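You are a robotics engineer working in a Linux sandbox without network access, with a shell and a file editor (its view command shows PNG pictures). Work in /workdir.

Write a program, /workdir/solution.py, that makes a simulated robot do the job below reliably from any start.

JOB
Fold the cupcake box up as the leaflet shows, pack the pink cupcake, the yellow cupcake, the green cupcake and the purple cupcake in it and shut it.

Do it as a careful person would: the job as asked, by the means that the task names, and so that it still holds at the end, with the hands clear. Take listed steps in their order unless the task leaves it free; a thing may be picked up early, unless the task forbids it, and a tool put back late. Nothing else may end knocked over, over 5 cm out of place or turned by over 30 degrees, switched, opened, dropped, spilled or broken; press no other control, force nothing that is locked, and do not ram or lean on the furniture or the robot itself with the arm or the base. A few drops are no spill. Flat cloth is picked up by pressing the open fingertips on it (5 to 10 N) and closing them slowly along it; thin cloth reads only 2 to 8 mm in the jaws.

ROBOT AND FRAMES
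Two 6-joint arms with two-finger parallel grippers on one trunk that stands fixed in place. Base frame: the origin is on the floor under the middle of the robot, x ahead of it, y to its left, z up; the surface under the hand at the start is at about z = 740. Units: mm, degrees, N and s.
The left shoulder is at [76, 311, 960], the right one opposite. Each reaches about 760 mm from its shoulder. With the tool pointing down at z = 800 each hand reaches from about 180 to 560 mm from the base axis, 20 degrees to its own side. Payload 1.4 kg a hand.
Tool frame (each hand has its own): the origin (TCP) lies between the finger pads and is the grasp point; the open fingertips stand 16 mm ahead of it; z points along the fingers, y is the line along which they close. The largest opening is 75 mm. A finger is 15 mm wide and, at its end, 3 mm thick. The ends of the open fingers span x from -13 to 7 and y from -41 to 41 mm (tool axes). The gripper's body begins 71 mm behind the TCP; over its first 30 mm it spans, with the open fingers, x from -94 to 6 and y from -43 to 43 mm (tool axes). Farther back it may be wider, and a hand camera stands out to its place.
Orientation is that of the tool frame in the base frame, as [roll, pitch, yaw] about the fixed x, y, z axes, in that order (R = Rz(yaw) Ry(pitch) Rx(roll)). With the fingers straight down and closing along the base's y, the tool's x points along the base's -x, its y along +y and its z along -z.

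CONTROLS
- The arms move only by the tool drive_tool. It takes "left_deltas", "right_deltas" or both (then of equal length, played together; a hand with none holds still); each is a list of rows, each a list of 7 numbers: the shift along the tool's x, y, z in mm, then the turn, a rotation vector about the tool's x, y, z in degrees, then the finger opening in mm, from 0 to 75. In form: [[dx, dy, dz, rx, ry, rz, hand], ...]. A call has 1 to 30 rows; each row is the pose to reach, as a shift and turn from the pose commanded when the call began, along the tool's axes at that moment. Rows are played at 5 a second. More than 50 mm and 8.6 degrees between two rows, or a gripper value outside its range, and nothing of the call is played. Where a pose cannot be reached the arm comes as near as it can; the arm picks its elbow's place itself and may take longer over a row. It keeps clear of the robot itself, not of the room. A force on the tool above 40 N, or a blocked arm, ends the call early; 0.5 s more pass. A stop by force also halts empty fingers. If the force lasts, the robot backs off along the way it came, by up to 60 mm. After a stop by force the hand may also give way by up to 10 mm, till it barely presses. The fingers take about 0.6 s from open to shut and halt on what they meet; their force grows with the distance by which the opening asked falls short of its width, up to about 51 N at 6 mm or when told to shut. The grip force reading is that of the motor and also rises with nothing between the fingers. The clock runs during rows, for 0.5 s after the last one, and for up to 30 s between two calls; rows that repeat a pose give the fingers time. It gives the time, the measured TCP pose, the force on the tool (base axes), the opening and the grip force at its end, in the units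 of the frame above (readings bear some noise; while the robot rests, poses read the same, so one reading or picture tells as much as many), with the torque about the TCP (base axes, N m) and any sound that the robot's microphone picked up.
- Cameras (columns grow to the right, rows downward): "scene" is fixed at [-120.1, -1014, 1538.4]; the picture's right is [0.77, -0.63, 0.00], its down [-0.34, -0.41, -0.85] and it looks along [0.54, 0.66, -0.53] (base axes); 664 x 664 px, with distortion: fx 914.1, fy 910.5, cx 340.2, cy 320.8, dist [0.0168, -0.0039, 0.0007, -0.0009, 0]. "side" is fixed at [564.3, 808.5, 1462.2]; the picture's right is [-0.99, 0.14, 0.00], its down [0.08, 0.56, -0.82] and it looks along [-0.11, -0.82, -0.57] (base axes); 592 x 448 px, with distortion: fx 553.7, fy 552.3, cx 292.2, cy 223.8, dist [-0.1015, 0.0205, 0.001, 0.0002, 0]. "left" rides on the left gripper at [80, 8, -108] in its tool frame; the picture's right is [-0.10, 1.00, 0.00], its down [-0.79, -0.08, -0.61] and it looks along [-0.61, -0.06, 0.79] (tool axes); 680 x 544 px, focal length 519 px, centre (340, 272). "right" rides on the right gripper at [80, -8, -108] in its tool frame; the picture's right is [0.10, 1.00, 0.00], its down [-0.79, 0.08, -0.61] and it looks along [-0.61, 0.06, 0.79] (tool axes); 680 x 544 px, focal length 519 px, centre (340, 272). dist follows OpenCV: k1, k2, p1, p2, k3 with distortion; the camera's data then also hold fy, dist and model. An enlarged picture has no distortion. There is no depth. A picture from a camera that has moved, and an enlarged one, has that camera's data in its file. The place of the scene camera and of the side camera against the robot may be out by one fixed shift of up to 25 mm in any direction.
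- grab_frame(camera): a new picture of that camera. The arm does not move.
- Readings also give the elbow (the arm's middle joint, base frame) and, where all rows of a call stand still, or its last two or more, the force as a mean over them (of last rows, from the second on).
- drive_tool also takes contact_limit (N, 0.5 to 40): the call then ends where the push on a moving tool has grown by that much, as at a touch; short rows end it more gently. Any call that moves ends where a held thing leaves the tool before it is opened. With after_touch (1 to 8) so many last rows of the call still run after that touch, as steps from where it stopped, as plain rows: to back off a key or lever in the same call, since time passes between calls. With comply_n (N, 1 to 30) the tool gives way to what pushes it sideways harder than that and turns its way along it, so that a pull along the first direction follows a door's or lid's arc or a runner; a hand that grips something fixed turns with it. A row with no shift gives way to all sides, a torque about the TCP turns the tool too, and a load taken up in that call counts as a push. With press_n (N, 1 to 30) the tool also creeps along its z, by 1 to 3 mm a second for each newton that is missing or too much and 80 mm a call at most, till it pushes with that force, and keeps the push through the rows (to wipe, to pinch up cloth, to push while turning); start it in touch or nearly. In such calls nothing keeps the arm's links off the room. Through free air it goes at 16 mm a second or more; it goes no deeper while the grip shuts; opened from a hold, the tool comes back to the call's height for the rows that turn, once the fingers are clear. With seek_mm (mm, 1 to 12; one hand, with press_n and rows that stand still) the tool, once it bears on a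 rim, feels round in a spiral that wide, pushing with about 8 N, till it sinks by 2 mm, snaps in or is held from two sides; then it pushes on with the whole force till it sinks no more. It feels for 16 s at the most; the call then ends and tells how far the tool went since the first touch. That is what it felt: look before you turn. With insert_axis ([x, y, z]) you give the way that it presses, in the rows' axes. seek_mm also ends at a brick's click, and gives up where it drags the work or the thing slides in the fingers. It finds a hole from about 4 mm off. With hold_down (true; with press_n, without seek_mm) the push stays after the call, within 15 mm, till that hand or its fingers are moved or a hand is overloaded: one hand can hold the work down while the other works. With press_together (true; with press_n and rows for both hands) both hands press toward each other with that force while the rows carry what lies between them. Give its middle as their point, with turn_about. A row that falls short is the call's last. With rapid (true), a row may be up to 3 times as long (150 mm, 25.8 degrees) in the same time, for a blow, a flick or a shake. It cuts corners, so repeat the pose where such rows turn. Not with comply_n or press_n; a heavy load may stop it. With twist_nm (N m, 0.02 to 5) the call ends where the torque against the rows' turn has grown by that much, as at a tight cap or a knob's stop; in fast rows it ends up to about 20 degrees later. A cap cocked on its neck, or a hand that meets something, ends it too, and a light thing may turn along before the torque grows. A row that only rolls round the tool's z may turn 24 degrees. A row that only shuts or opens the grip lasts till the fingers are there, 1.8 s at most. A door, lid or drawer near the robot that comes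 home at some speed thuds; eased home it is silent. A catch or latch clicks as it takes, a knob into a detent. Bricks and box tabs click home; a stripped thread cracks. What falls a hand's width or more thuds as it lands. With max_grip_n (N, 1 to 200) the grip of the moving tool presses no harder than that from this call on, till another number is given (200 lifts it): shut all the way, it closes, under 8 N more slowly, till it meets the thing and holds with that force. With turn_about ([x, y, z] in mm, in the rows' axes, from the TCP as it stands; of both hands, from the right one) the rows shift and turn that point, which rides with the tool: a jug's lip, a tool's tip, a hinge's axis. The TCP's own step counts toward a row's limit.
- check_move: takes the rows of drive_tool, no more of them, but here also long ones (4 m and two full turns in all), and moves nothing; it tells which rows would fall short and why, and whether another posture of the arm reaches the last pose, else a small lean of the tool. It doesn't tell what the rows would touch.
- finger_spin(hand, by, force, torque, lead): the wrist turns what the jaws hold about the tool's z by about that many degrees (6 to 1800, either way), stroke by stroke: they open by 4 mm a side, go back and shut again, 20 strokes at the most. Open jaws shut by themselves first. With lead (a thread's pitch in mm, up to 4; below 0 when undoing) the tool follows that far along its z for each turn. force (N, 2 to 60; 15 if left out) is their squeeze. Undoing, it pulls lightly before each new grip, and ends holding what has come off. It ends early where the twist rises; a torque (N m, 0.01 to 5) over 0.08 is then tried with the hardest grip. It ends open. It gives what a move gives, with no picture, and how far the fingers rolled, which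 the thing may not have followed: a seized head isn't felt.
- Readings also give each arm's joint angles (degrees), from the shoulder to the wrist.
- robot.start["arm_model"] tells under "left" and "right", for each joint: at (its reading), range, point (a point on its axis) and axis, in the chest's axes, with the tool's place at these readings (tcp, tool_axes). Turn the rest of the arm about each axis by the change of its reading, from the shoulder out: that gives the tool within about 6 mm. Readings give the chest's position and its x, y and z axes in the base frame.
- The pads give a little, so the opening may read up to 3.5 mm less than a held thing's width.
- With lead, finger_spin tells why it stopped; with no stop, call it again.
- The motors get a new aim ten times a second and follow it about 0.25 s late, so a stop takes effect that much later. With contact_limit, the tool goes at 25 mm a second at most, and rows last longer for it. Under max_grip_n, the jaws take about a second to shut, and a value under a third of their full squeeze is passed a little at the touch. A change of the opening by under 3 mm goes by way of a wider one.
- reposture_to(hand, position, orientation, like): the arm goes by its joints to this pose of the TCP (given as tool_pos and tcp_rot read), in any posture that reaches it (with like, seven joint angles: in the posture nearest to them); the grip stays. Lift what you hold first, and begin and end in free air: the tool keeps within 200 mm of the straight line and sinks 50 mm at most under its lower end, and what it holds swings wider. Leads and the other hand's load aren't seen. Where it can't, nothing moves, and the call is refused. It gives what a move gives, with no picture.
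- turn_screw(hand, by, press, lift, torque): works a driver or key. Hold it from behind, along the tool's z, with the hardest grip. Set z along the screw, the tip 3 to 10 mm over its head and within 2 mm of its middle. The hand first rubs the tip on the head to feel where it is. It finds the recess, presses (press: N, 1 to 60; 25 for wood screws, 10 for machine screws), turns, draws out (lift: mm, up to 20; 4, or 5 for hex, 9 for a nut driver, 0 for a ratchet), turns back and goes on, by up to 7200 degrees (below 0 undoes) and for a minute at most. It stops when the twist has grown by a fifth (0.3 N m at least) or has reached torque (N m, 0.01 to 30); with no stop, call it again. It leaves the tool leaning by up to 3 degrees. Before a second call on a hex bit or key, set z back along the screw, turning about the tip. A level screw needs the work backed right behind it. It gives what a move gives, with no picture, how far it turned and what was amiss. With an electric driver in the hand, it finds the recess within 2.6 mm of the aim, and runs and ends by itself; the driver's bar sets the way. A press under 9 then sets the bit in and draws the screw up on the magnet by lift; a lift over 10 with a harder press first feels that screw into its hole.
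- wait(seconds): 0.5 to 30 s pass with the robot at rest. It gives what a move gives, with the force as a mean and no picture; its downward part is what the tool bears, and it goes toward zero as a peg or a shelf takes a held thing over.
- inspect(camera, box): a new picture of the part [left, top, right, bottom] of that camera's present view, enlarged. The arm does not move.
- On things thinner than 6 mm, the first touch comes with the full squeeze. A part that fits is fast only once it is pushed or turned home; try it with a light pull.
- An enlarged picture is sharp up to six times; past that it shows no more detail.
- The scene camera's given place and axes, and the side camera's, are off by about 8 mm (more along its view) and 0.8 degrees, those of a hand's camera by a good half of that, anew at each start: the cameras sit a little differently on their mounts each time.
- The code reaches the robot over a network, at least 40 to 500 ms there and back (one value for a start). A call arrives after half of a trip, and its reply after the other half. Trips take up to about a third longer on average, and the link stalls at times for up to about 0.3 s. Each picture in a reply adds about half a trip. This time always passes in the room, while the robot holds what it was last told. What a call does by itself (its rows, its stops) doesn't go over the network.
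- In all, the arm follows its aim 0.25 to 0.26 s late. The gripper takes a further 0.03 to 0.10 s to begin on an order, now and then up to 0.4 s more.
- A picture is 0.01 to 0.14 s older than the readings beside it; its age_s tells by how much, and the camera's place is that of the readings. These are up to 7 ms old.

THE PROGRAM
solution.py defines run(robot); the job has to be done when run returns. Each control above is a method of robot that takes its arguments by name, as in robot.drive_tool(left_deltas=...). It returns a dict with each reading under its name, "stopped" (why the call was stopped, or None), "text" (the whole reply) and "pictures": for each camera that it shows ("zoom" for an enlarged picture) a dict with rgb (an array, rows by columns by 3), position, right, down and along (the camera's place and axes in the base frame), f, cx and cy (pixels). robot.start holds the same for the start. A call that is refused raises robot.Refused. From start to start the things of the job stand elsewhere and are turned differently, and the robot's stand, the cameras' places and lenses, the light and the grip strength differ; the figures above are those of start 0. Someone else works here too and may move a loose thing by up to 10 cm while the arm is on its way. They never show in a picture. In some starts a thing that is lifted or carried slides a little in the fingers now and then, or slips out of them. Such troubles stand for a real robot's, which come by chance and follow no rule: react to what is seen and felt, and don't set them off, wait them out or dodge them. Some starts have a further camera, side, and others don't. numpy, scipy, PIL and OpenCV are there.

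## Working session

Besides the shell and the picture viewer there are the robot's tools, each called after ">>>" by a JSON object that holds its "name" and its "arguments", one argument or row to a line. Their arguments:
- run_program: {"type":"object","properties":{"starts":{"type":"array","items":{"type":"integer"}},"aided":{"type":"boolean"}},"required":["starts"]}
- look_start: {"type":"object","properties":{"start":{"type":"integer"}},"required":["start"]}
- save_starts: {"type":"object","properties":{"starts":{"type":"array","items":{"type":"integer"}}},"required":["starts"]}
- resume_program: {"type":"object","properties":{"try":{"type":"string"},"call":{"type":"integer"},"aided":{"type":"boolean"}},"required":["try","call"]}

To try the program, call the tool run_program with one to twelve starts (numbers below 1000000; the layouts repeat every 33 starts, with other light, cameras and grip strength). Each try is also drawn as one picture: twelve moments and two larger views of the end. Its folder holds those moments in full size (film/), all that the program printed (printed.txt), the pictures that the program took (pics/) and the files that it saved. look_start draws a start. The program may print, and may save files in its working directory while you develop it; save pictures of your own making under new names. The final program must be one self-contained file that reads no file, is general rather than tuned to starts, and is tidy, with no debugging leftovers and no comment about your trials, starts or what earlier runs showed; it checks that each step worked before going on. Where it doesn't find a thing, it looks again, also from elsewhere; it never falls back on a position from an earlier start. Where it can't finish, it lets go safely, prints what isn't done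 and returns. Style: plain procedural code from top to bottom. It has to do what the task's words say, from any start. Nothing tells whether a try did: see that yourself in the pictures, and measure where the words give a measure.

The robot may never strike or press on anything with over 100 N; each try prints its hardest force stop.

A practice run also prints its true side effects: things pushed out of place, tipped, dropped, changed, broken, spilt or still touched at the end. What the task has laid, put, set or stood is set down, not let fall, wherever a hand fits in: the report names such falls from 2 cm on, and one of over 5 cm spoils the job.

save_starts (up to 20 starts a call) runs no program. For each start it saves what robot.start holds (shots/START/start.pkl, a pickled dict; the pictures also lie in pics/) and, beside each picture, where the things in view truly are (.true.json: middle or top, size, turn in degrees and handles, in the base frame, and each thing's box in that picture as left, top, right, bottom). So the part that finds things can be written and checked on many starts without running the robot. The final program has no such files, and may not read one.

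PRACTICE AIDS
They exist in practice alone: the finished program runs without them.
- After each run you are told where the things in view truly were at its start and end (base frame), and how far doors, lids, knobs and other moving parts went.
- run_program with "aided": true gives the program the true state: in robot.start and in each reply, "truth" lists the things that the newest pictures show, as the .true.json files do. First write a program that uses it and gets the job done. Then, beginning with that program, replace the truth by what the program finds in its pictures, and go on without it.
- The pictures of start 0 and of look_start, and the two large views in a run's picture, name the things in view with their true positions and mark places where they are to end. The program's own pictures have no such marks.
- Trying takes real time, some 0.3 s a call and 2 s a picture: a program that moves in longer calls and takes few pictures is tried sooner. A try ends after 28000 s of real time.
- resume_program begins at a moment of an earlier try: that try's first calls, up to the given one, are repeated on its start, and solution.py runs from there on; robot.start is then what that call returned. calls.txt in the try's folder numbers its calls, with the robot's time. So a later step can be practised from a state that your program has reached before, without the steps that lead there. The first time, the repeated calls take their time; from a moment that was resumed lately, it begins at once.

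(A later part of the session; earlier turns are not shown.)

```bash
cd /workdir; sed -n 1,300p src/f_act.py
```

```text
# ---------------------------------------------------------------- motions at the box

GRIPS = [(slant, camera) for slant in (-22, -10, 5, 20, 35) for camera in (1, -1)]
LENGTH = {name: float(((panel["outline"] - panel["crease"]) @ panel["out"]).max()) for name, panel in PANELS.items()}


BOUNDS = {name: (panel["outline"].min(0) - UP * CARD / 2, panel["outline"].max(0) + UP * CARD / 2) for name, panel in PANELS.items()}
# Balls (tool x, y from the pad, z, radius) that cover a finger.
BLADE = np.array([[x, thick / 2, z, radius] for z, thick, radius in ((10, 4, 5), (0, 5, 5), (-10, 6, 5), (-20, 9, 6), (-31, 13, 7), (-44, 18, 9), (-60, 24, 12))
                  for x in np.linspace(6.5 - radius, z - 22.5 + 1.4 * radius, 2 + (10 - z) // 15)])


def box_state(move=np.eye(4), **changes):
    return move, {**BOX["angles"], **changes}


def clearance(motions, states, touched=(), phases=slice(None), cakes=()):
    """How far the hand keeps off the cakes and off the box in each of its states; the fingers may meet the touched panels."""
    T, opening = stacked([motion[phases] for motion in motions])[:2]
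    fingers = [(BLADE[:, :3] + Y * opening[..., None, None] / 2) * [1, side, 1] for side in (1, -1)]
    body = np.broadcast_to(HULL[:-1], opening.shape + HULL[:-1].shape)
    points = np.concatenate([body, *fingers], -2) @ np.swapaxes(T[..., :3, :3], -1, -2) + T[..., None, :3, 3]
    radii = np.r_[RADII[:len(HULL) - 1], BLADE[:, 3], BLADE[:, 3]]
    gaps = np.full(len(motions), 99.0)
    for cake in cakes:
        gaps = np.minimum(gaps, (np.linalg.norm(points - cake - UP * CAKE, axis=-1) - radii - CAKE).min((1, 2)))
    for move, angles in states:
        for name, (low, high) in BOUNDS.items():
            frame = move @ folded(name, angles)
            local = apply(inverse(frame), points)
            gap = np.linalg.norm(np.maximum(np.maximum(low - local, local - high), 0.0), axis=-1) - radii
            lying = frame[2, 2] > 0.98 and apply(frame, high)[2] < 15.0
            gaps = np.minimum(gaps, gap[..., :len(HULL) - 1 if lying or name in touched else None].min((1, 2)))
    return gaps


def clear_of(motions, *states_and_limits):
    """The motions that keep off the box, or else those that come nearest to it."""
    gaps = clearance(motions, *states_and_limits)
    log("   best gap %.0f" % gaps.max()) if gaps.max() < 0 else None
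    return [motion for motion, gap in zip(motions, gaps) if gap >= min(5.0, gaps.max() - 2.0)]


def crease_frame(name, angles=None):
    """A frame on a panel's crease: x is the way out when the panel lies flat, z the way that it folds."""
    panel = PANELS[name]
    frame = pose(np.stack([panel["out"], -panel["axis"], UP], 1), panel["crease"])
    return folded(panel["parent"], angles or BOX["angles"]) @ frame


def framed(frame, motion):
    return [moved(frame, phase) for phase in motion]


def ray(angle):
    return X * cos(angle) + UP * sin(angle)


def finger_step(point, lean, grip, opening, force=NO_FORCE, finger=1):
    """A step, in a crease's frame, with the end of the outer (1) or inner (-1) finger's pad at the point.

    The tool leans outwards; grip gives its slant along the crease, towards its camera, and the camera's side."""
    back, (slant, camera) = ray(90.0 - lean), grip
    T = tool(point + back * 6.5 * abs(sin(slant)), -back * cos(slant) - Y * camera * sin(slant), Y * camera)
    sign = finger * np.sign(T[0, 1])
    return step(shift(-sign * opening / 2 * T[:3, 1]) @ T, opening, force, sign)


def rest_after(angle):
    """About where a crease springs back to after it was folded this far."""
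    return 0.56 * angle - 6.0


def fold_motion(length, angle, top, grip):
    """Slips a finger under a raised flap, pinches it and turns it about its crease."""
    lean = float(np.clip(70.0 - angle, 90.0 - top, 45.0))
    back, level = ray(90.0 - lean), 90.0 - lean
    clearance = np.clip(length * sin(angle) / 3.0 - 1.0, 1.5, 4.0)
    held = min(20.0, (length * sin(angle) - 3.0 * sin(lean) - clearance) / cos(lean) / cos(level - angle))

    def fork(opening, offset=NO_FORCE):
        point = length * ray(angle) + 1.5 * ray(angle - 90.0) - back * held * cos(level - angle)
        return finger_step(point + offset, lean, grip, opening)

    def pinch(a, opening=0.0, force=0.0, lift=0.0):
        return finger_step((length - held) * ray(a) + opening / 2 * ray(a - 90.0) + UP * lift, 90.0 - a, grip, opening, -UP * force)

    rest = rest_after(top) + 10.0
    return [[fork(30.0, X * 22.0 + back * 50.0 + UP * 5.0), fork(30.0, X * 22.0 + back * 12.0)],
            [fork(30.0, X * 22.0), fork(30.0, -X)],
            [fork(opening) for opening in (24.0, 18.0, 13.0, 9.0, 5.0, 0.0)],
            [pinch(a, force=4.0) for a in np.linspace(level, top, 5)],
            [pinch((top + rest) / 2, force=1.0), pinch(rest), pinch(rest, 36.0), pinch(rest, 36.0, lift=50.0)]]


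def fold_task(name, top):
    frame = crease_frame(name) @ shift(-X * 6.0)
    motions = [framed(frame, fold_motion(LENGTH[name], BOX["angles"][name], top, grip)) for grip in GRIPS[:8]]
    return [clear_of(motions, [box_state(**{name: 0.0})])]


def straddle(grip, height, lean, opening, inside, force=NO_FORCE):
    """A step with the jaws astride the front wall, the inner finger this far inside it."""
    return finger_step(np.array([-inside - 3.0, 0.0, height]) + 3.0 * ray(-lean), lean, grip, opening, force, -1)


def seat_phases(grip):
    """The jaws close on both front walls; then they hold lightly and slide down, which puts the tabs into their slots."""
    return [[straddle(grip, 17.0, 0.0, 25.0, 23.5, -UP * 3.0), straddle(grip, 19.0, 0.0, 0.0, 3.3, -UP * 2.0)],
            [straddle(grip, 12.0, 0.0, 0.0, 3.3, -UP * 12.0), straddle(grip, 12.0, 0.0, 0.0, 3.3)],
            [straddle(grip, 12.0, 0.0, 25.0, 15.8), straddle(grip, 15.0, 0.0, OPEN, 60.0), straddle(grip, 90.0, 0.0, OPEN, 60.0)]]


def roll_motion(angle, bent, grip):
    """Stands the front wall up and rolls the inner wall over the ears.

    While the two are in line, the inner finger does it; if the inner wall is bent over, the outer one stands the wall up."""
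    def push(point, lean, opening, force=NO_FORCE):
        return finger_step(point + 3.0 * ray(-lean), lean, grip, opening, force, -1)

    def under(a, offset=NO_FORCE, force=0.0):
        return push(112.0 * ray(a) + 3.5 * ray(a - 90.0) - held * ray(40.0) + offset, 50.0, 0.0, force * ray(a + 90.0))

    def behind(a, offset=NO_FORCE, force=0.0, radius=42.0, lean=46.0, opening=OPEN):
        return finger_step(radius * ray(a) + 1.5 * ray(a - 90.0) + offset, lean, grip, opening, force * ray(a + 105.0))

    held = min(22.0, (112.0 * sin(angle) - 8.0) / sin(40.0))
    down = [straddle(grip, *state, -UP * 6.0 - X) for state in ((48.0, 25.0, 46.0, 38.0), (35.0, 12.0, 42.0, 38.0), (16.0, 0.0, 42.0, 39.0))]
    if not bent:
        start = [[under(angle, X * 25.0 + ray(40.0) * 40.0 + UP * 20.0)], [under(angle, X * 25.0), under(angle, -X * 2.0)]]
        work = [under(a, force=2.5) for a in np.linspace(angle, max(angle, 40.0), 3)[1:]]
        work += [push(92.0 * ray(a) + 1.5 * ray(a - 90.0), lean, opening, 2.5 * ray(a + 90.0))
                 for a, lean, opening in ((56.0, 46.0, 0.0), (73.0, 42.0, 0.0), (90.0, 42.0, 45.0))]
        work += [push(np.array([-3.0, 0.0, 55.0]) + 38.0 * ray(a), 42.0, opening, 3.5 * ray(a + 90.0) - X)
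                 for a, opening in ((120.0, 50.0), (150.0, 55.0), (178.0, 60.0))]
    else:
        start = [[behind(angle, X * 10.0 + ray(44.0) * 70.0)], [behind(angle, X * 9.0), behind(angle)]]
        work = [behind((angle + 90.0) / 2, force=3.0), behind(90.0, force=6.0)]
        work += [behind(90.0, NO_FORCE, 6.0, *state) for state in ((42.0, 30.0, 48.0), (31.0, 20.0, 44.0), (23.0, 8.0, 42.0))]
        down = down[-1:]
    return [*start, [], work, [], down, *seat_phases(grip)]


def roll_task():
    angles = BOX["angles"]
    bent = angles["rim"] + angles["inner"] >= 45.0 and angles["front"] >= 35.0
    places = [(0, 120), (0, 170)] if bent else [(x, y) for x in (-30, 0, 30) for y in (18, 28, 38)]
    return [[framed(crease_frame("front"), roll_motion(angles["front"], bent, grip)) for grip in GRIPS[2:8]],
            clear_of([motion for x, y in places for motion in press_motions([x, y, CARD], -UP * 18.0, 0.35)], [box_state()])]


def seat_task():
    return [[framed(crease_frame("front"), [[straddle(grip, 90.0, 0.0, 60.0, 45.0)], [straddle(grip, 40.0, 0.0, 60.0, 45.0)], [], [], [],
                                            [straddle(grip, 18.0, 0.0, 50.0, 40.0)], *seat_phases(grip)]) for grip in GRIPS[2:8]]]


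def squeeze_motion(length, angle, top, grip):
    """Folds a standing wall over: the inner finger holds the floor down while the outer one closes on the wall and presses it."""
    inside = min(69.0 - length * cos(angle), 62.0)
    top = min(top, 125.0 + math.degrees(math.asin(min(1.0, (inside - 8.0) * cos(35.0) / length))))

    def thumb(lean, opening, offset=NO_FORCE, force=0.0):
        return finger_step(np.array([-inside, 0.0, CARD / 2]) + offset, -lean, grip, opening, -UP * force - X * 5.5 * (opening < 45.0), -1)

    def gap(a, lean):
        if a < 90.0 + lean:
            return (inside + length * cos(a)) * cos(lean) + length * sin(a) * sin(lean) + 1.5
        return (inside * sin(a) + 1.5 - 1.5 * cos(a)) / sin(a - lean)

    leans = {a: min(np.interp(a, [min(angle, 70.0), 112.0], [0.0, 35.0]), bearing([inside + 0.78 * length * cos(a), 0.78 * length * sin(a)]))
             for a in np.linspace(angle, top, 10)}
    return [[thumb(0.0, OPEN, X * 6.0 + UP * (length + 25.0)), thumb(0.0, OPEN, X * 6.0 + UP * 14.0)],
            [thumb(0.0, OPEN, UP * 8.0 - X * 2.0), thumb(0.0, OPEN, -UP * 5.0), thumb(0.0, OPEN, force=18.0)], [],
            [thumb(lean, min(OPEN, gap(a, lean) - 1.5), force=18.0) for a, lean in leans.items()],
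            [thumb(35.0, 50.0, force=13.0), thumb(10.0, OPEN, force=10.0), thumb(5.0, OPEN), thumb(5.0, OPEN, X * 15.0 + UP * (length + 25.0))]]


def squeeze_task(name, top):
    """Folds a side wall or a wing over. A lid that is off the table is pressed down flat on the way."""
    flat = {"back": 0.0, "lid": 0.0}
    frame = crease_frame(name, flat)
    motions = [framed(frame, squeeze_motion(LENGTH[name], BOX["angles"][name], top, grip)) for grip in GRIPS[2:]]
    return [clear_of(motions, [box_state(**flat, **{name: 0.0})])]


def pinch_pose(point, way, slant, camera):
    """The tool reaching along way over a flat panel's edge, with its tips at the point and a finger on either face."""
    return tool(point, rot(UP * slant * camera) @ way, np.cross(UP, way) * camera)


def pinch_motion(poses, back=(), opening=40.0, aside=0.0, force=NO_FORCE):
    """Pinches a panel with the tool at the first pose, takes it through the rest (with a force) and back, and lets go.

    While it is free, the panel's edge stands aside along the tool's y."""
    first, last = (T @ shift(Y * aside) for T in (poses[0], [*poses, *back][-1]))
    return [[step(first @ shift(-UP * 50.0), opening)], [step(first, opening)], [step(poses[0], 0.0)],
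            [step(T, 0.0, force * i / (len(poses) - 1)) for i, T in enumerate(poses)][1:],
            [step(T, 0.0) for T in back] + [step(last, opening), step(last @ shift(-UP * 50.0), opening)]]


def wall_motion(wall, along, grip, moves, angles, undo, force):
    """Takes a standing wall by its top, and the box through these moves with the wall at these angles."""
    poses = [M @ folded(wall, {**BOX["angles"], wall: a}) @ wall_pinch(wall, along, *grip) for M, a in zip(moves, angles)]
    aside = apply(inverse(poses[0]) @ folded(wall, BOX["angles"]), tip_of(wall_pinch(wall, along, *grip, 5.0)))[1]
    return pinch_motion(poses, poses[::-1] if undo else (), aside=aside, force=force)


def wall_pinch(name, along, slant, camera, depth=20.0):
    panel = PANELS[name]
    middle = panel["crease"] + UP * (3.3 if name == "front" else 0.0)
    return pinch_pose(middle + panel["out"] * (LENGTH[name] - depth) + np.abs(panel["axis"]) * along, -panel["out"], slant, camera)


def walls_to_hold():
    """The walls by which the box can be taken."""
    angles = BOX["angles"]
    return [name for name in SIDES if 40.0 < angles[name] < 115.0] + ["front"] * (angles["inner"] > 70.0)


def wall_motions(walls, alongs, moves, unfold=0.0, undo=False, force=NO_FORCE):
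    motions = []
    for wall in walls:
        angles = (90.0 if wall == "front" else 93.0 if BOX["angles"][wall] > 75.0 else 80.0) - np.linspace(0.0, unfold, len(moves))
        motions += clear_of([wall_motion(wall, along, grip, moves, angles, undo, force) for along in alongs for grip in GRIPS],
                            [box_state()], [wall, "rim", "inner"] + ["left front ear", "right front ear"] * (wall == "front"), slice(3))
    return motions


def press_motions(point, force, along=0.0, leans=(14, 24, 34, 44)):
    """Ways to hold the card down at a point with the shut fingertips; the force leans by a share of the tool's lean."""
    motions = []
    for lean, way in [(0, 0)] + [(lean, way) for lean in leans for way in range(0, 360, 45)]:
        for roll in range(0, 360, 90):
            T = tool(point, -UP * cos(lean) - heading(way) * sin(lean), heading(way + roll))
            T = shift(UP * (np.abs(T[2, :2]) @ [6.5, 3.0])) @ T
            above = [step(shift(UP * height) @ T, 0.0) for height in (65.0, 35.0, 10.0)]
            push = force + heading(way) * force[2] * sin(lean * along)
            motions.append([above, [step(T, 0.0), step(T, 0.0, push)], [], [], [step(T, 0.0), above[0]]])
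    return motions


def drag_motions(moves, points):
    """Ways to slide the flat card through these moves with the shut fingertips pressed on it at one of the points."""
    motions = []
    for point in np.column_stack([points, np.full(len(points), CARD)]):
        path = np.array([apply(move, point) for move in moves])
        pulls = np.gradient(path, axis=0) * 4.0 * (len(path) - 1) / max(np.linalg.norm(np.diff(path, axis=0), axis=1).sum(), 10.0)
        if map_value("table", apply(place_pose(BOX["place"]), path)).min() > 12.0:
            for above, press, _, _, leave in press_motions(point, -UP * 7.0, leans=(16, 32)):
                work = [step(shift(spot - point) @ press[0][0], 0.0, pull - UP * 7.0) for spot, pull in zip(path, pulls)]
                motions.append([above, press, [], work, moved(shift(path[-1] - point), leave)])
    return motions


def rim_task(y, force):
    """Presses on the rolled wall's top, with the fingertips' long side across it and level, or lower on the inside."""
    motions = press_motions(np.array([0.0, y, 58.0]), -UP * force, leans=(14,))
    return [[motion for motion in motions if abs(motion[1][0][0][1, 0]) > 0.7 and motion[1][0][0][1, 2] < 0.01]]


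def hold_flat(name, top, sideways=0.0):
    """Ways to hold a flap on the table, clear of the rest of the box as it is tilted about the flap's crease."""
    panel = PANELS[name]
    point = panel["crease"] + panel["out"] * LENGTH[name] * 0.55 + UP * CARD / 2
    points = [point + X * 45.0, point - X * 45.0] if name == "front" else [point]
    return clear_of([motion for point in points for motion in press_motions(point, -UP * 17.0 - panel["out"] * sideways, 0.35)],
                    tipped(name, top)[1::2])


def lift_motion(length, top, grip):
    """Lifts the edge of a flat part, length beyond the crease, by the friction of the shut tips pushing against it."""
    def at(angle, gap=0.0, height=0.0, push=0.0, down=0.0):
        return finger_step(ray(angle) * (length + 3.0 + gap) + UP * (height - 1.2), -14.0, grip, 0.0, -ray(angle) * push - UP * down)

    arc = [at(a, push=6.5) for a in np.linspace(0.0, top, 8)]
    leave = [at(top * 0.7, push=6.0), at(top * 0.35, push=4.0), at(top * 0.3), at(top * 0.3, 20.0), at(top * 0.3, 20.0, 40.0)]
    return [[at(0.0, 12.0, 50.0)], [at(0.0, 12.0), at(0.0, 12.0, down=5.0), at(0.0, push=8.5, down=5.0)], [], arc, leave]


def lever_task(name, top):
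    """Breaks a side wall's crease: one hand holds the wall down, the other lifts the far edge of the flat card."""
    frame = crease_frame(name) @ turn(NO_FORCE, UP * 180.0)
    length = 2.0 * abs(PANELS[name]["crease"][0]) + LENGTH[name]
    return [[framed(frame, lift_motion(length, top, grip)) for grip in GRIPS[:8]],
            hold_flat(name, top, 3.0)]


def tipped(name, top):
    """The states of the box while it is tilted about a flap's crease."""
    panel = PANELS[name]
    return [box_state(turn(panel["crease"], -panel["axis"] * a), **{name: a}) for a in np.linspace(0.0, top, 6)]


def tilt_task(name, top):
    """Breaks a flap's crease: one hand holds the flap down, the other lifts the box by a standing wall."""
    moves, side = [move for move, _ in tipped(name, top)], name in SIDES
    force = moves[-1][:3, :3] @ (PANELS[name]["out"] * 5.0 + UP * 2.0) * side
    motions = wall_motions(walls_to_hold(), (15, 35) if name == "front" else (-40, 40), moves, 0.7 * top * side, True, force)
```

```bash
cd /workdir; sed -n 301,520p src/f_act.py; cat src/f_cake.py
```

```text
    return [motions, hold_flat(name, top)]


def ear_task(name, top):
    """One hand pinches an ear from above and turns it inwards, the other keeps the box from turning along.

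    The first time, that end of the box is lifted a little, so that the ear does not catch on the flat wall beside it."""
    panel, angle = PANELS[name], BOX["angles"][name]
    up, lift = PANELS[panel["parent"]]["out"], turn(-panel["out"] * 81.5, panel["axis"] * 3.5 * (angle < 60.0))
    states = [(angle, 0.0), *((a, np.clip(2.0 - a / 45.0, 0.3, 1.0)) for a in np.linspace(angle, top, 8)), ((top + 90.0) / 2, 0.3), (90.0, 0.0)]
    motions = []
    for slant, camera in GRIPS:
        T = pinch_pose(panel["crease"] + panel["out"] * 42.0 + up * 4.0, -up, slant, camera)
        poses = [between(np.eye(4), lift, share) @ folded(name, {panel["parent"]: 94.0, name: a}) @ T for a, share in states]
        motions.append(pinch_motion(poses[:9], poses[9:], 30.0, force=-up * 1.5))
    places = [(0, 190), (0, 270)] if "front" in name or BOX["angles"]["front"] > 5.0 else [(0, -170), (-50 * up[0], -120), (0, -110)]
    return [clear_of(motions, [box_state()], [name], slice(3, 4)),
            clear_of([motion for x, y in places for motion in press_motions([x, y, CARD], -UP * 10.0)], [box_state()])]


def raise_task(top):
    """Breaks the back wall's crease: one hand holds the tray down, the other lifts the lid by its flap."""
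    angles = [*np.linspace(BOX["angles"]["back"], top, 6), top * 0.7, rest_after(top)]
    motions = []
    for grip in GRIPS:
        poses = [folded("flap", {**BOX["angles"], "back": angle}) @ wall_pinch("flap", 0.0, *grip) for angle in angles]
        motions.append(pinch_motion(poses[:6], poses[6:], 30.0))
    return [motions, clear_of([motion for x in (-25, 25) for motion in press_motions([x, -10.0, CARD], -UP * 14.0, 0.35)], [box_state()])]


def lid_point(back, lid, radius, off=0.0):
    """A point off the lid's outer face, in the frame of the back wall's crease."""
    return LENGTH["back"] * ray(back) + radius * ray(back + lid) + (1.5 + off) * ray(back + lid - 90.0)


def lid_step(back, lid, radius, lean, grip, force=0.0, off=0.0):
    push = force * ray(back + lid + 90.0) - X * 0.5 * (30.0 < lid < 70.0)
    return finger_step(lid_point(back, lid, radius, off) + 3.0 * ray(-lean), lean, grip, 0.0, push, -1)


def bend_motion(back, lid, grip):
    """The shut fingers slip under the lid's end, stand the back wall up against the ears and break the lid's crease."""
    def under(angle, offset=NO_FORCE, force=0.0):
        point = lid_point(angle, lid, LENGTH["lid"] + 1.5) + 7.0 * ray(-50.0) - held * ray(40.0) + offset
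        return finger_step(point, 50.0, grip, 0.0, force * ray(angle + 90.0), -1)

    held = min(22.0, (lid_point(back, lid, LENGTH["lid"])[2] - 6.5) / sin(40.0))
    stand = [under(angle, force=0.8) for angle in np.linspace(back, max(back, 42.0 - lid), 3)[1:]]
    stand += [lid_step(*state, 130.0, 48.0, grip, force) for *state, force in ((65.0, lid, 1.0), (88.0, lid, 1.0), (90.0, 14.0, 2.3), (90.0, 26.0, 1.5))]
    leave = [lid_step(*state, 130.0, 50.0, grip, 0.0, off) for *state, off in ((70.0, 16.0, 0.0), (50.0, 10.0, 0.0), (40.0, 6.0, 15.0))]
    return [[under(back, X * 25.0 + ray(40.0) * 40.0 + UP * 30.0)], [under(back, X * 25.0), under(back, -X * 2.0)], [],
            stand, leave + [step(shift(X * 40.0 + UP * 40.0) @ leave[-1][0], 0.0)]]


def bend_task():
    angles = BOX["angles"]
    holds = [motion for x in (-40, -20, 20, 40) for y in (-30, -15, 0) for motion in press_motions([x, y, CARD], -UP * 16.0, 0.35)]
    return [[framed(crease_frame("back"), bend_motion(angles["back"], angles["lid"], grip)) for grip in GRIPS[:8]],
            clear_of(holds, [box_state(back=90.0, lid=12.0)])]


def tuck_states(flap):
    """The lid's and its flap's angle while the flap is tucked in, and the force that the flap then takes."""
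    states = [(61.0, flap), (63.0, (2.0 * flap + 108.0) / 3.0), (65.0, (flap + 216.0) / 3.0), (67.0, 108.0), (74.0, 106.0), (81.0, 104.0)]
    return [(lid, angle, min(5.0, (angle - flap) / 11.0)) for lid, angle in states]


def shut_motion(back, lid, flap, grip):
    """The shut fingers push the lid over; then one stays on it while the other backs the box up against the tucking hand."""
    def astride(angle, forward=0.0, down=1.2, behind=3.5, height=43.0):
        point = lid_point(90.0, angle, 55.0) + X * 2.0
        span = X * behind + UP * height - point
        return finger_step(point, bearing([span[0], -span[2]]), grip, np.linalg.norm(span), -X * forward - UP * down, -1)

    near = lid_step(back, lid, 130.0, 50.0, grip, off=25.0)
    over = [lid_step(max(back, 62.0), lid + 3.0, 110.0, 50.0, grip, 0.7), lid_step(max(back, 76.0), lid + 10.0, 80.0, 48.0, grip, 0.9),
            lid_step(90.0, max(lid + 10.0, 28.0), 65.0, 45.0, grip, 1.2), lid_step(90.0, max(lid, 56.0), 55.0, 20.0, grip, 1.5)]
    return [[step(shift(X * 30.0 + UP * 50.0) @ near[0], 0.0)], [near, lid_step(back, lid, 130.0, 50.0, grip, off=4.0)],
            over + [astride(57.0, 0.8, 1.2, 16.0, 66.0), astride(58.0, 0.8, 1.2, 14.0), astride(58.0, 0.8)],
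            [astride(angle, 0.8 + 0.6 * force * sin(angle + bent - 90.0)) for angle, bent, force in tuck_states(flap)] + [astride(83.0, 0.5, 4.0)],
            [astride(85.0, 0.0, 5.0, 15.0), astride(85.0, 0.0, 0.0, 15.0), step(shift(UP * 60.0) @ astride(85.0, behind=15.0)[0], OPEN)]]


def tuck_motion(flap, grip):
    """The shut fingers back the front wall up while the lid comes over, and then push the lid's flap in behind it."""
    def at(point, force=NO_FORCE):
        return finger_step(point + X * 3.0, 40.0, grip, 0.0, force, -1)

    def on_flap(lid, angle, force=0.0, off=0.0):
        root = X * (LENGTH["lid"] * sin(lid) - 163.0) + UP * (LENGTH["back"] + LENGTH["lid"] * cos(lid))
        return at(root + 30.0 * ray(90.0 - lid - angle) + (1.5 + off) * ray(180.0 - lid - angle), force * ray(-lid - angle))

    return [[at(X * 40.0 + UP * 100.0), at(X * 15.0 + UP * 42.0)], [at(X * 1.5 + UP * 42.0)],
            [at(X * 45.0 + UP * 50.0), at(X * 55.0 + UP * 150.0), on_flap(58.0, flap, off=18.0)],
            [on_flap(*state) for state in tuck_states(flap)] + [at(X * 3.0 + UP * 70.0)],
            [at(X * 45.0 + UP * 110.0)]]


def shut_task():
    back, lid, flap = (BOX["angles"][name] for name in ("back", "lid", "flap"))
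    return [[framed(crease_frame("back"), shut_motion(back, lid, flap, grip)) for grip in GRIPS[:8]],
            [framed(crease_frame("front"), tuck_motion(flap, grip)) for grip in GRIPS[:8]]]


# ---------------------------------------------------------------- carrying the motions out

def hold_still(robot, seconds):
    while seconds >= 0.5:
        robot.wait(seconds=min(seconds, 30.0))
        seconds -= 30.0


def make_way(robot, hand):
    if ARM[hand]["watches"] is None:
        park(robot, hand)


def lowest(T, opening):
    return apply(T, [[x, side * (opening / 2 + y), 16.0] for x in (-6.5, 6.5) for y in (0.0, 3.0) for side in (-1, 1)])[:, 2].min()


def feel_table(robot, hand, target):
    """Touches the table below a step. Returns how much higher the arm's readings put it than it is."""
    T, opening, _, finger = target
    if map_value("table", tip_of(T)[None])[0] < 25.0:
        return 0.0
    T = shift(UP * (TABLE_Z - lowest(T, opening))) @ T
    drive(robot, hand, [step(shift(UP * 8.0) @ T, opening)], 0.3)
    drive(robot, hand, [step(T, opening, -UP * 5.0, finger)], 0.12, rest=1); log("   felt %.1f" % (lowest(tool_pose(hand), opening) - TABLE_Z))
    return float(np.clip(lowest(tool_pose(hand), opening) - TABLE_Z + 0.7, -6.0, 6.0))


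def perform(robot, task, hold=0.0, pace=0.5, early=False, feel=False):
    """Does a task: the worker comes near, takes hold, works and leaves, while the helper, if any, holds the box down.

    With early the helper lets go first; with feel the worker feels for the table before it slips under the card."""
    hand, (above, near, take, work, leave, *alone), *help = prepare(task)
    helper = OTHER[hand]
    make_way(robot, helper)
    if help:
        make_way(robot, hand)
        travel(robot, helper, help[0][0][0])
        drive(robot, helper, help[0][0][1:], 0.6)
        drive(robot, helper, help[0][1], 0.2); say("hold", helper)
    travel(robot, hand, above[0])
    drive(robot, hand, above[1:], 0.6)
    if feel:
        lift = shift(UP * feel_table(robot, hand, near[0]))
        near, take, work = (moved(lift, phase) for phase in (near, take, work))
    drive(robot, hand, near, 0.18); say("near", hand)
    if take:
        drive(robot, hand, take, 0.2, rest=3); say("take", hand)
    plans = {hand: work, helper: help[0][3]} if help and help[0][3] else {hand: work}
    drive_together(robot, plans, pace, slips=0 if take else 3); say("work", hand, *[helper] * len(help))
    hold_still(robot, hold)
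    if early:
        drive(robot, hand, leave[:1], rest=2)
        drive(robot, helper, help[0][4], 0.3)
    drive(robot, hand, leave, 0.5, slips=3); say("left", hand)
    if help and not early:
        drive(robot, helper, help[0][4], 0.3)
    for steps, squeeze in zip(alone, (200, 200, 8, 200)):
        make_way(robot, helper)
        drive(robot, hand, steps, 0.25, rest=4, slips=3, max_grip_n=squeeze); say("alone", hand)
    park(robot, hand)


def shut_lid(robot, task):
    hand, (above, near, over, follow, press), (beside, back_up, reach, tuck, away) = prepare(task)
    helper = OTHER[hand]
    make_way(robot, hand)
    travel(robot, helper, beside[0])
    drive(robot, helper, beside[1:] + back_up, 0.25); say("hold", helper)
    travel(robot, hand, above[0])
    drive(robot, hand, near + over, 0.22, slips=3); say("over", hand)
    if (tip_of(tool_pose(hand)) - tip_of(over[-1][0]))[2] > 7.5:
        drive(robot, hand, over[-2::-1] + near[::-1], 0.22)
        raise Trouble("the lid does not go down")
    drive(robot, helper, reach, 0.4); say("reach", helper)
    drive_together(robot, {hand: follow, helper: tuck}, 0.15, slips=3); say("tuck", hand, helper)
    drive(robot, helper, away, 0.4)
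    drive(robot, hand, press, 0.2, slips=3); say("press", hand)


def carry_tasks(way):
    """Tasks that take the box some of this way, the best first: by a wall that stands, or else by pressing on the card."""
    here = BOX["place"]
    for share in (1.0, 0.7, 0.5, 0.3):
        parts = [way * share]
        if not walls_to_hold() and np.linalg.norm(way[:2]) > 25.0:
            parts.append(way * share * [1, 1, 0])
        for part in parts:
            moves = [inverse(place_pose(here)) @ place_pose(here + part * t) for t in np.linspace(0, 1, 7)]
            if walls_to_hold():
                yield part, [wall_motions(walls_to_hold(), (-35, 35), moves)]
            elif abs(part[2]) < 3.0:
                yield part, [drag_motions(moves, [(0, 30)])]
            else:
                yield part, [drag_motions(moves, [(50, -110), (-50, -110), (0, -165)]), drag_motions(moves, [(50, 110), (-50, 110), (0, 200), (0, 275)])]
                yield part, [drag_motions(moves, [(105 * side, y) for y in (-110, 0, 110)]) for side in (-1, 1)]


def carry(robot, goal, tolerance):
    """Slides the box to a place, in several goes if need be."""
    for goes in range(5):
        way = goal - BOX["place"]
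        way[2] = wrap(way[2])
        if way_length(way, 0.0) < tolerance:
            return
        for part, task in carry_tasks(way):
            if all(task) and best_way([stacked(motions) for motions in task], place_pose(BOX["place"]), SIDE)[0] > 2.0:
                break
        else:
            if goes:
                return
            raise Trouble("the box cannot be moved that way")
        perform(robot, task, pace=0.5 if walls_to_hold() else 0.35)
        BOX["place"] = BOX["place"] + part; wanted = BOX["place"]
        look(robot); log("   carried", len(task), BOX["place"].round(), "for", wanted.round())
        tolerance += 30.0


# ---------------------------------------------------------------- the cupcakes

SLOTS = np.array([[x, y, CARD] for y in (39.0, -25.0) for x in (-32.0, 32.0)])
SLANTS = (0, 12, 24, 35, 44, 50, 53, 55)
RELEASE = 54.0
WORK = np.array([400.0, -100.0, TABLE_Z])  # about where both arms reach the box


def packed(colour):
    return np.abs(apply(inverse(place_pose(BOX["place"])), CAKES[colour])[:2]).max() < 66.0


def other_cakes(colour):
    return [spot for other, spot in CAKES.items() if other != colour]


def cake_centre(slant):
    """Where in the tool's frame a cupcake is held: nearer the tips if the hand must stretch for it."""
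    return np.array([-3.0, 0.0, 6.0] if slant < 40 else [-6.0, 0.0, 8.0])


def backed_off(T, distance, opening):
    """A grasp's pose some way back: above it or, for a wide open hand that stretches far, along its fingers."""
    return step(shift(distance * (-T[:3, 2] if opening == OPEN and T[2, 2] > -0.76 else UP)) @ T, opening)


def cake_motions(point, slant, opening):
    """Ways down to a cupcake that stands at the point, with the jaws level round its widest part."""
    motions = []
    for camera in map(heading, range(0, 360, 10)):
        T = tool(NO_FORCE, -camera * sin(slant) - UP * cos(slant), camera)
        T = shift(point + UP * (20.0 if slant < 40 else 25.0) - apply(T, cake_centre(slant))) @ T
        motions.append([[backed_off(T, distance, opening) for distance in (60.0, 30.0, 0.0)]])
    return motions


def best_grasp(hand, point, slant, opening, others):
    """The margin and the tool pose that suit a cupcake at the point best, between the box and the others."""
    B = place_pose(BOX["place"])
    motions = cake_motions(apply(inverse(B), point), slant, opening)
    gaps = clearance(motions, [box_state()], cakes=[apply(inverse(B), other) for other in others])
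    margins = np.minimum(ease(hand, stacked(motions), B, others)[0], 3.0 * gaps + 3.0)
    return margins.max(), B @ motions[margins.argmax()][0][-1][0]


def best_transfer(start, goal, others):
    """The margin, the hand and the slant for taking a cupcake from start to goal."""
    ways = [(min(best_grasp(hand, start, slant, OPEN, others)[0], best_grasp(hand, goal, slant, RELEASE, others)[0], 12.0), hand, slant)
            for hand in SIDE for slant in SLANTS]
    return max(ways, key=lambda way: way[0] - 0.05 * way[2])


def cake_route(hand, start, end, others):
    """Tool poses that carry a cupcake low over the table, rising only to pass the box and the other cupcakes."""
    a, b = joints_at(hand, start), joints_at(hand, end)
    tops = np.vstack([apply(place_pose(BOX["place"]) @ folded(name, BOX["angles"]), points) for name, (points, _) in EDGES.items()]
                     + [other + UP * 2.0 * CAKE for other in others])
    radii, poses = np.r_[RADII[:len(HULL) - 1], CAKE][:, None], []
    for share in np.linspace(0.0, 1.0, 2 + int(np.abs((b - a) * [4, 3, 2, 1, 1, 1]).max() / 8.0)):
        T = ARM[hand]["base"] @ chain(hand, a + (b - a) * share)[0]
        balls = apply(T, np.vstack([HULL[:-1], cake_centre(0)]))[:, None]
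        near = np.linalg.norm((tops - balls)[..., :2], axis=-1) < radii + 55.0
        poses.append(shift(UP * (np.where(near, tops[:, 2], TABLE_Z) + radii + 14.0 - balls[..., 2]).max()) @ T)
    return poses


def spot_cake(robot, colour):
    """Looks for a cupcake from the resting hands and the fixed cameras, and then with the hands aimed elsewhere."""
    for target in ([*CAKES.get(colour, X * 450.0)[:2], TABLE_Z], [450, 250, TABLE_Z], [450, -250, TABLE_Z], [600, 0, TABLE_Z], [300, 0, TABLE_Z]):
        for hand in SIDE:
            park(robot, hand, np.array(target, float))
        spot = find_cake([grab(robot, camera) for camera in CAMERAS], colour)
        if spot is not None:
            CAKES[colour] = spot
            return
    raise Trouble("the %s cupcake is not to be seen" % colour)


def cake_offset(robot, hand, colour):
    """How far a cupcake is from where it should be, as a hand's camera sees it; None if it does not.

    A camera that looks almost level tells only a small offset across its line of sight."""
    view = grab(robot, hand)
    spot = find_cake([view], colour)
    if spot is None:
        return None
    miss, sight = spot - CAKES[colour], unit(spot + UP * FROSTING_HEIGHT - view["C"][:3, 3])
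    if sight[2] < -0.65:
        return miss
    sideways = unit(np.cross(UP, sight))
    return sideways * (miss @ sideways) if np.linalg.norm(np.cross(miss, sight)) < 14.0 else None


def hover(robot, colour, goal, others):
    """Brings a hand over a cupcake till its camera shows it under the fingers. Returns the hand and its poses to pick and put."""
    for _ in range(4):
        margin, hand, slant = best_transfer(CAKES[colour], goal, others)
        log("   transfer", colour, CAKES[colour], goal, hand, slant, "margin %.0f" % margin)
        if margin < -5.5:
            raise Trouble("the %s cupcake is out of reach" % colour)
        pick = best_grasp(hand, CAKES[colour], slant, OPEN, others)[1]
        make_way(robot, OTHER[hand])
        travel(robot, hand, backed_off(pick, 60.0, OPEN))
        arrive(robot, hand)
        miss = cake_offset(robot, hand, colour); log("      miss", miss)
        if miss is not None and np.linalg.norm(miss) < 12.0:
            return hand, shift(miss) @ pick, best_grasp(hand, goal, slant, RELEASE, others)[1]
        spot_cake(robot, colour); log("      spotted", CAKES[colour])
    raise Trouble("the %s cupcake is not where it seems to be" % colour)


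def take_to(robot, hand, poses, put):
    """Carries the held cupcake through these poses and sets it down."""
    for part, pace in ((poses[:1], 0.3), (poses, 0.6), ([shift(UP * 15.0) @ put], 0.3)):
        if jaw_gap(hand) <= 20.0:
            raise Trouble("the cupcake is not in the hand")
        drive(robot, hand, [step(T, 0.0) for T in part], pace, rest=2); say("over", hand)
    drive(robot, hand, [step(put, 0.0, -UP * 2.0)], 0.12)
    arrive(robot, hand); say("down", hand)
    drive(robot, hand, [step(put, 0.0), step(put, RELEASE)], rest=3)
    drive(robot, hand, [step(shift(UP * 70.0) @ put, RELEASE)], 0.3, max_grip_n=200)


def transfer(robot, colour, goal):
    """Picks a cupcake up and sets it down at the goal."""
    others = other_cakes(colour)
    hand, pick, put = hover(robot, colour, goal, others)
    drive(robot, hand, [backed_off(pick, 50.0, OPEN), step(pick, OPEN)], 0.3)
    arrive(robot, hand); say("at", hand)
    drive(robot, hand, [step(pick, 0.0)], rest=8, max_grip_n=8); say("grip", hand)
    try:
        take_to(robot, hand, cake_route(hand, pick, put, others), put)
    except Trouble:
        if jaw_gap(hand) > 20.0:
            take_to(robot, hand, cake_route(hand, tool_pose(hand), pick, others), pick)
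        let_go(robot)
        spot_cake(robot, colour); log("      spotted", CAKES[colour])
        raise
    CAKES[colour] = goal
    miss = cake_offset(robot, hand, colour); log("      set, miss", miss)
    if miss is None or np.linalg.norm(miss) > 15.0:
        spot_cake(robot, colour); log("      spotted", CAKES[colour])


def suits_packing(places):
    """Whether, at each place, the tray is near the cupcakes' arm and the lid on the far side from them."""
    middle = np.mean([spot for colour, spot in CAKES.items() if not packed(colour)], axis=0)
    hand = "left" if middle[1] > 0 else "right"
    towards = np.degrees(np.arctan2(middle[1] - places[:, 1], middle[0] - places[:, 0]))
    return (np.abs(wrap(towards - places[:, 2] + 90.0)) < 80.0) & (np.linalg.norm(places[:, :2] - shoulder(hand)[:2], axis=1) < 530.0)


def spot_aside(colour):
    """A free spot for a cupcake, easy to reach and far from where the box is folded; None if it stands well enough."""
    def merit(points):
        reach = np.min([np.linalg.norm(points[..., :2] - shoulder(hand)[:2], axis=-1) for hand in SIDE], axis=0)
        return np.linalg.norm((points - WORK)[..., :2], axis=-1).clip(max=460.0) - 1.5 * np.maximum(reach - 520.0, 0.0)

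    here, others = CAKES[colour], other_cakes(colour)
    spots = np.column_stack([MAP_POINTS[::5, ::5].reshape(-1, 2), np.full(MAP_POINTS[::5, ::5, 0].size, TABLE_Z)])
    crowd = np.vstack([apply(place_pose(BOX["place"]), box_points(BOX["angles"])), *others])
    free = (map_value("table", spots) > 45.0) & (map_value("tall", spots) > 70.0) & (spots[:, 0] > 230.0) & (spots[:, 1] * (here[1] - WORK[1]) > 0)
    spots = spots[free & (np.linalg.norm((spots[:, None] - crowd)[..., :2], axis=-1).min(1) > 78.0) & (merit(spots) > merit(here) + 60.0)]
    pick = max(best_grasp(hand, here, slant, OPEN, others)[0] for hand in SIDE for slant in SLANTS)
    for spot in spots[np.argsort(0.05 * np.linalg.norm(spots - here, axis=1) - merit(spots))][:120:4]:
        if best_transfer(here, spot, others)[0] > min(3.0, pick - 1.0):
            return spot
    return None
```

```bash
cd /workdir; ls shots | sort -n | tr '\n' ' '; echo; for s in $(ls shots | sort -n); do ls shots/$s/pics 2>/dev/null | grep -q side || echo "no side: $s"; done; ls runs | tail -30 | tr '\n' ' '; nproc; free -g | head -2
```

```text
0 1 2 3 4 5 6 7 8 9 10 11 12 13 14 15 16 17 18 19 33 34 35 36 37 38 39 40 41 42 43 44 45 46 47 48 49 50 51 52 
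087_start0 087_start11 087_start14 087_start16 087_start18 087_start2 087_start3 087_start4 087_start5 087_start9 088_start0 088_start11 088_start14 088_start16 088_start2 088_start3 088_start4 088_start5 089_start0 089_start1 089_start14 089_start16 089_start18 089_start4 089_start7 089_start9 090_start16 091_start16 092_start16 093_start16 2
               total        used        free      shared  buff/cache   available
Mem:               3           0           3           0           0           3
```

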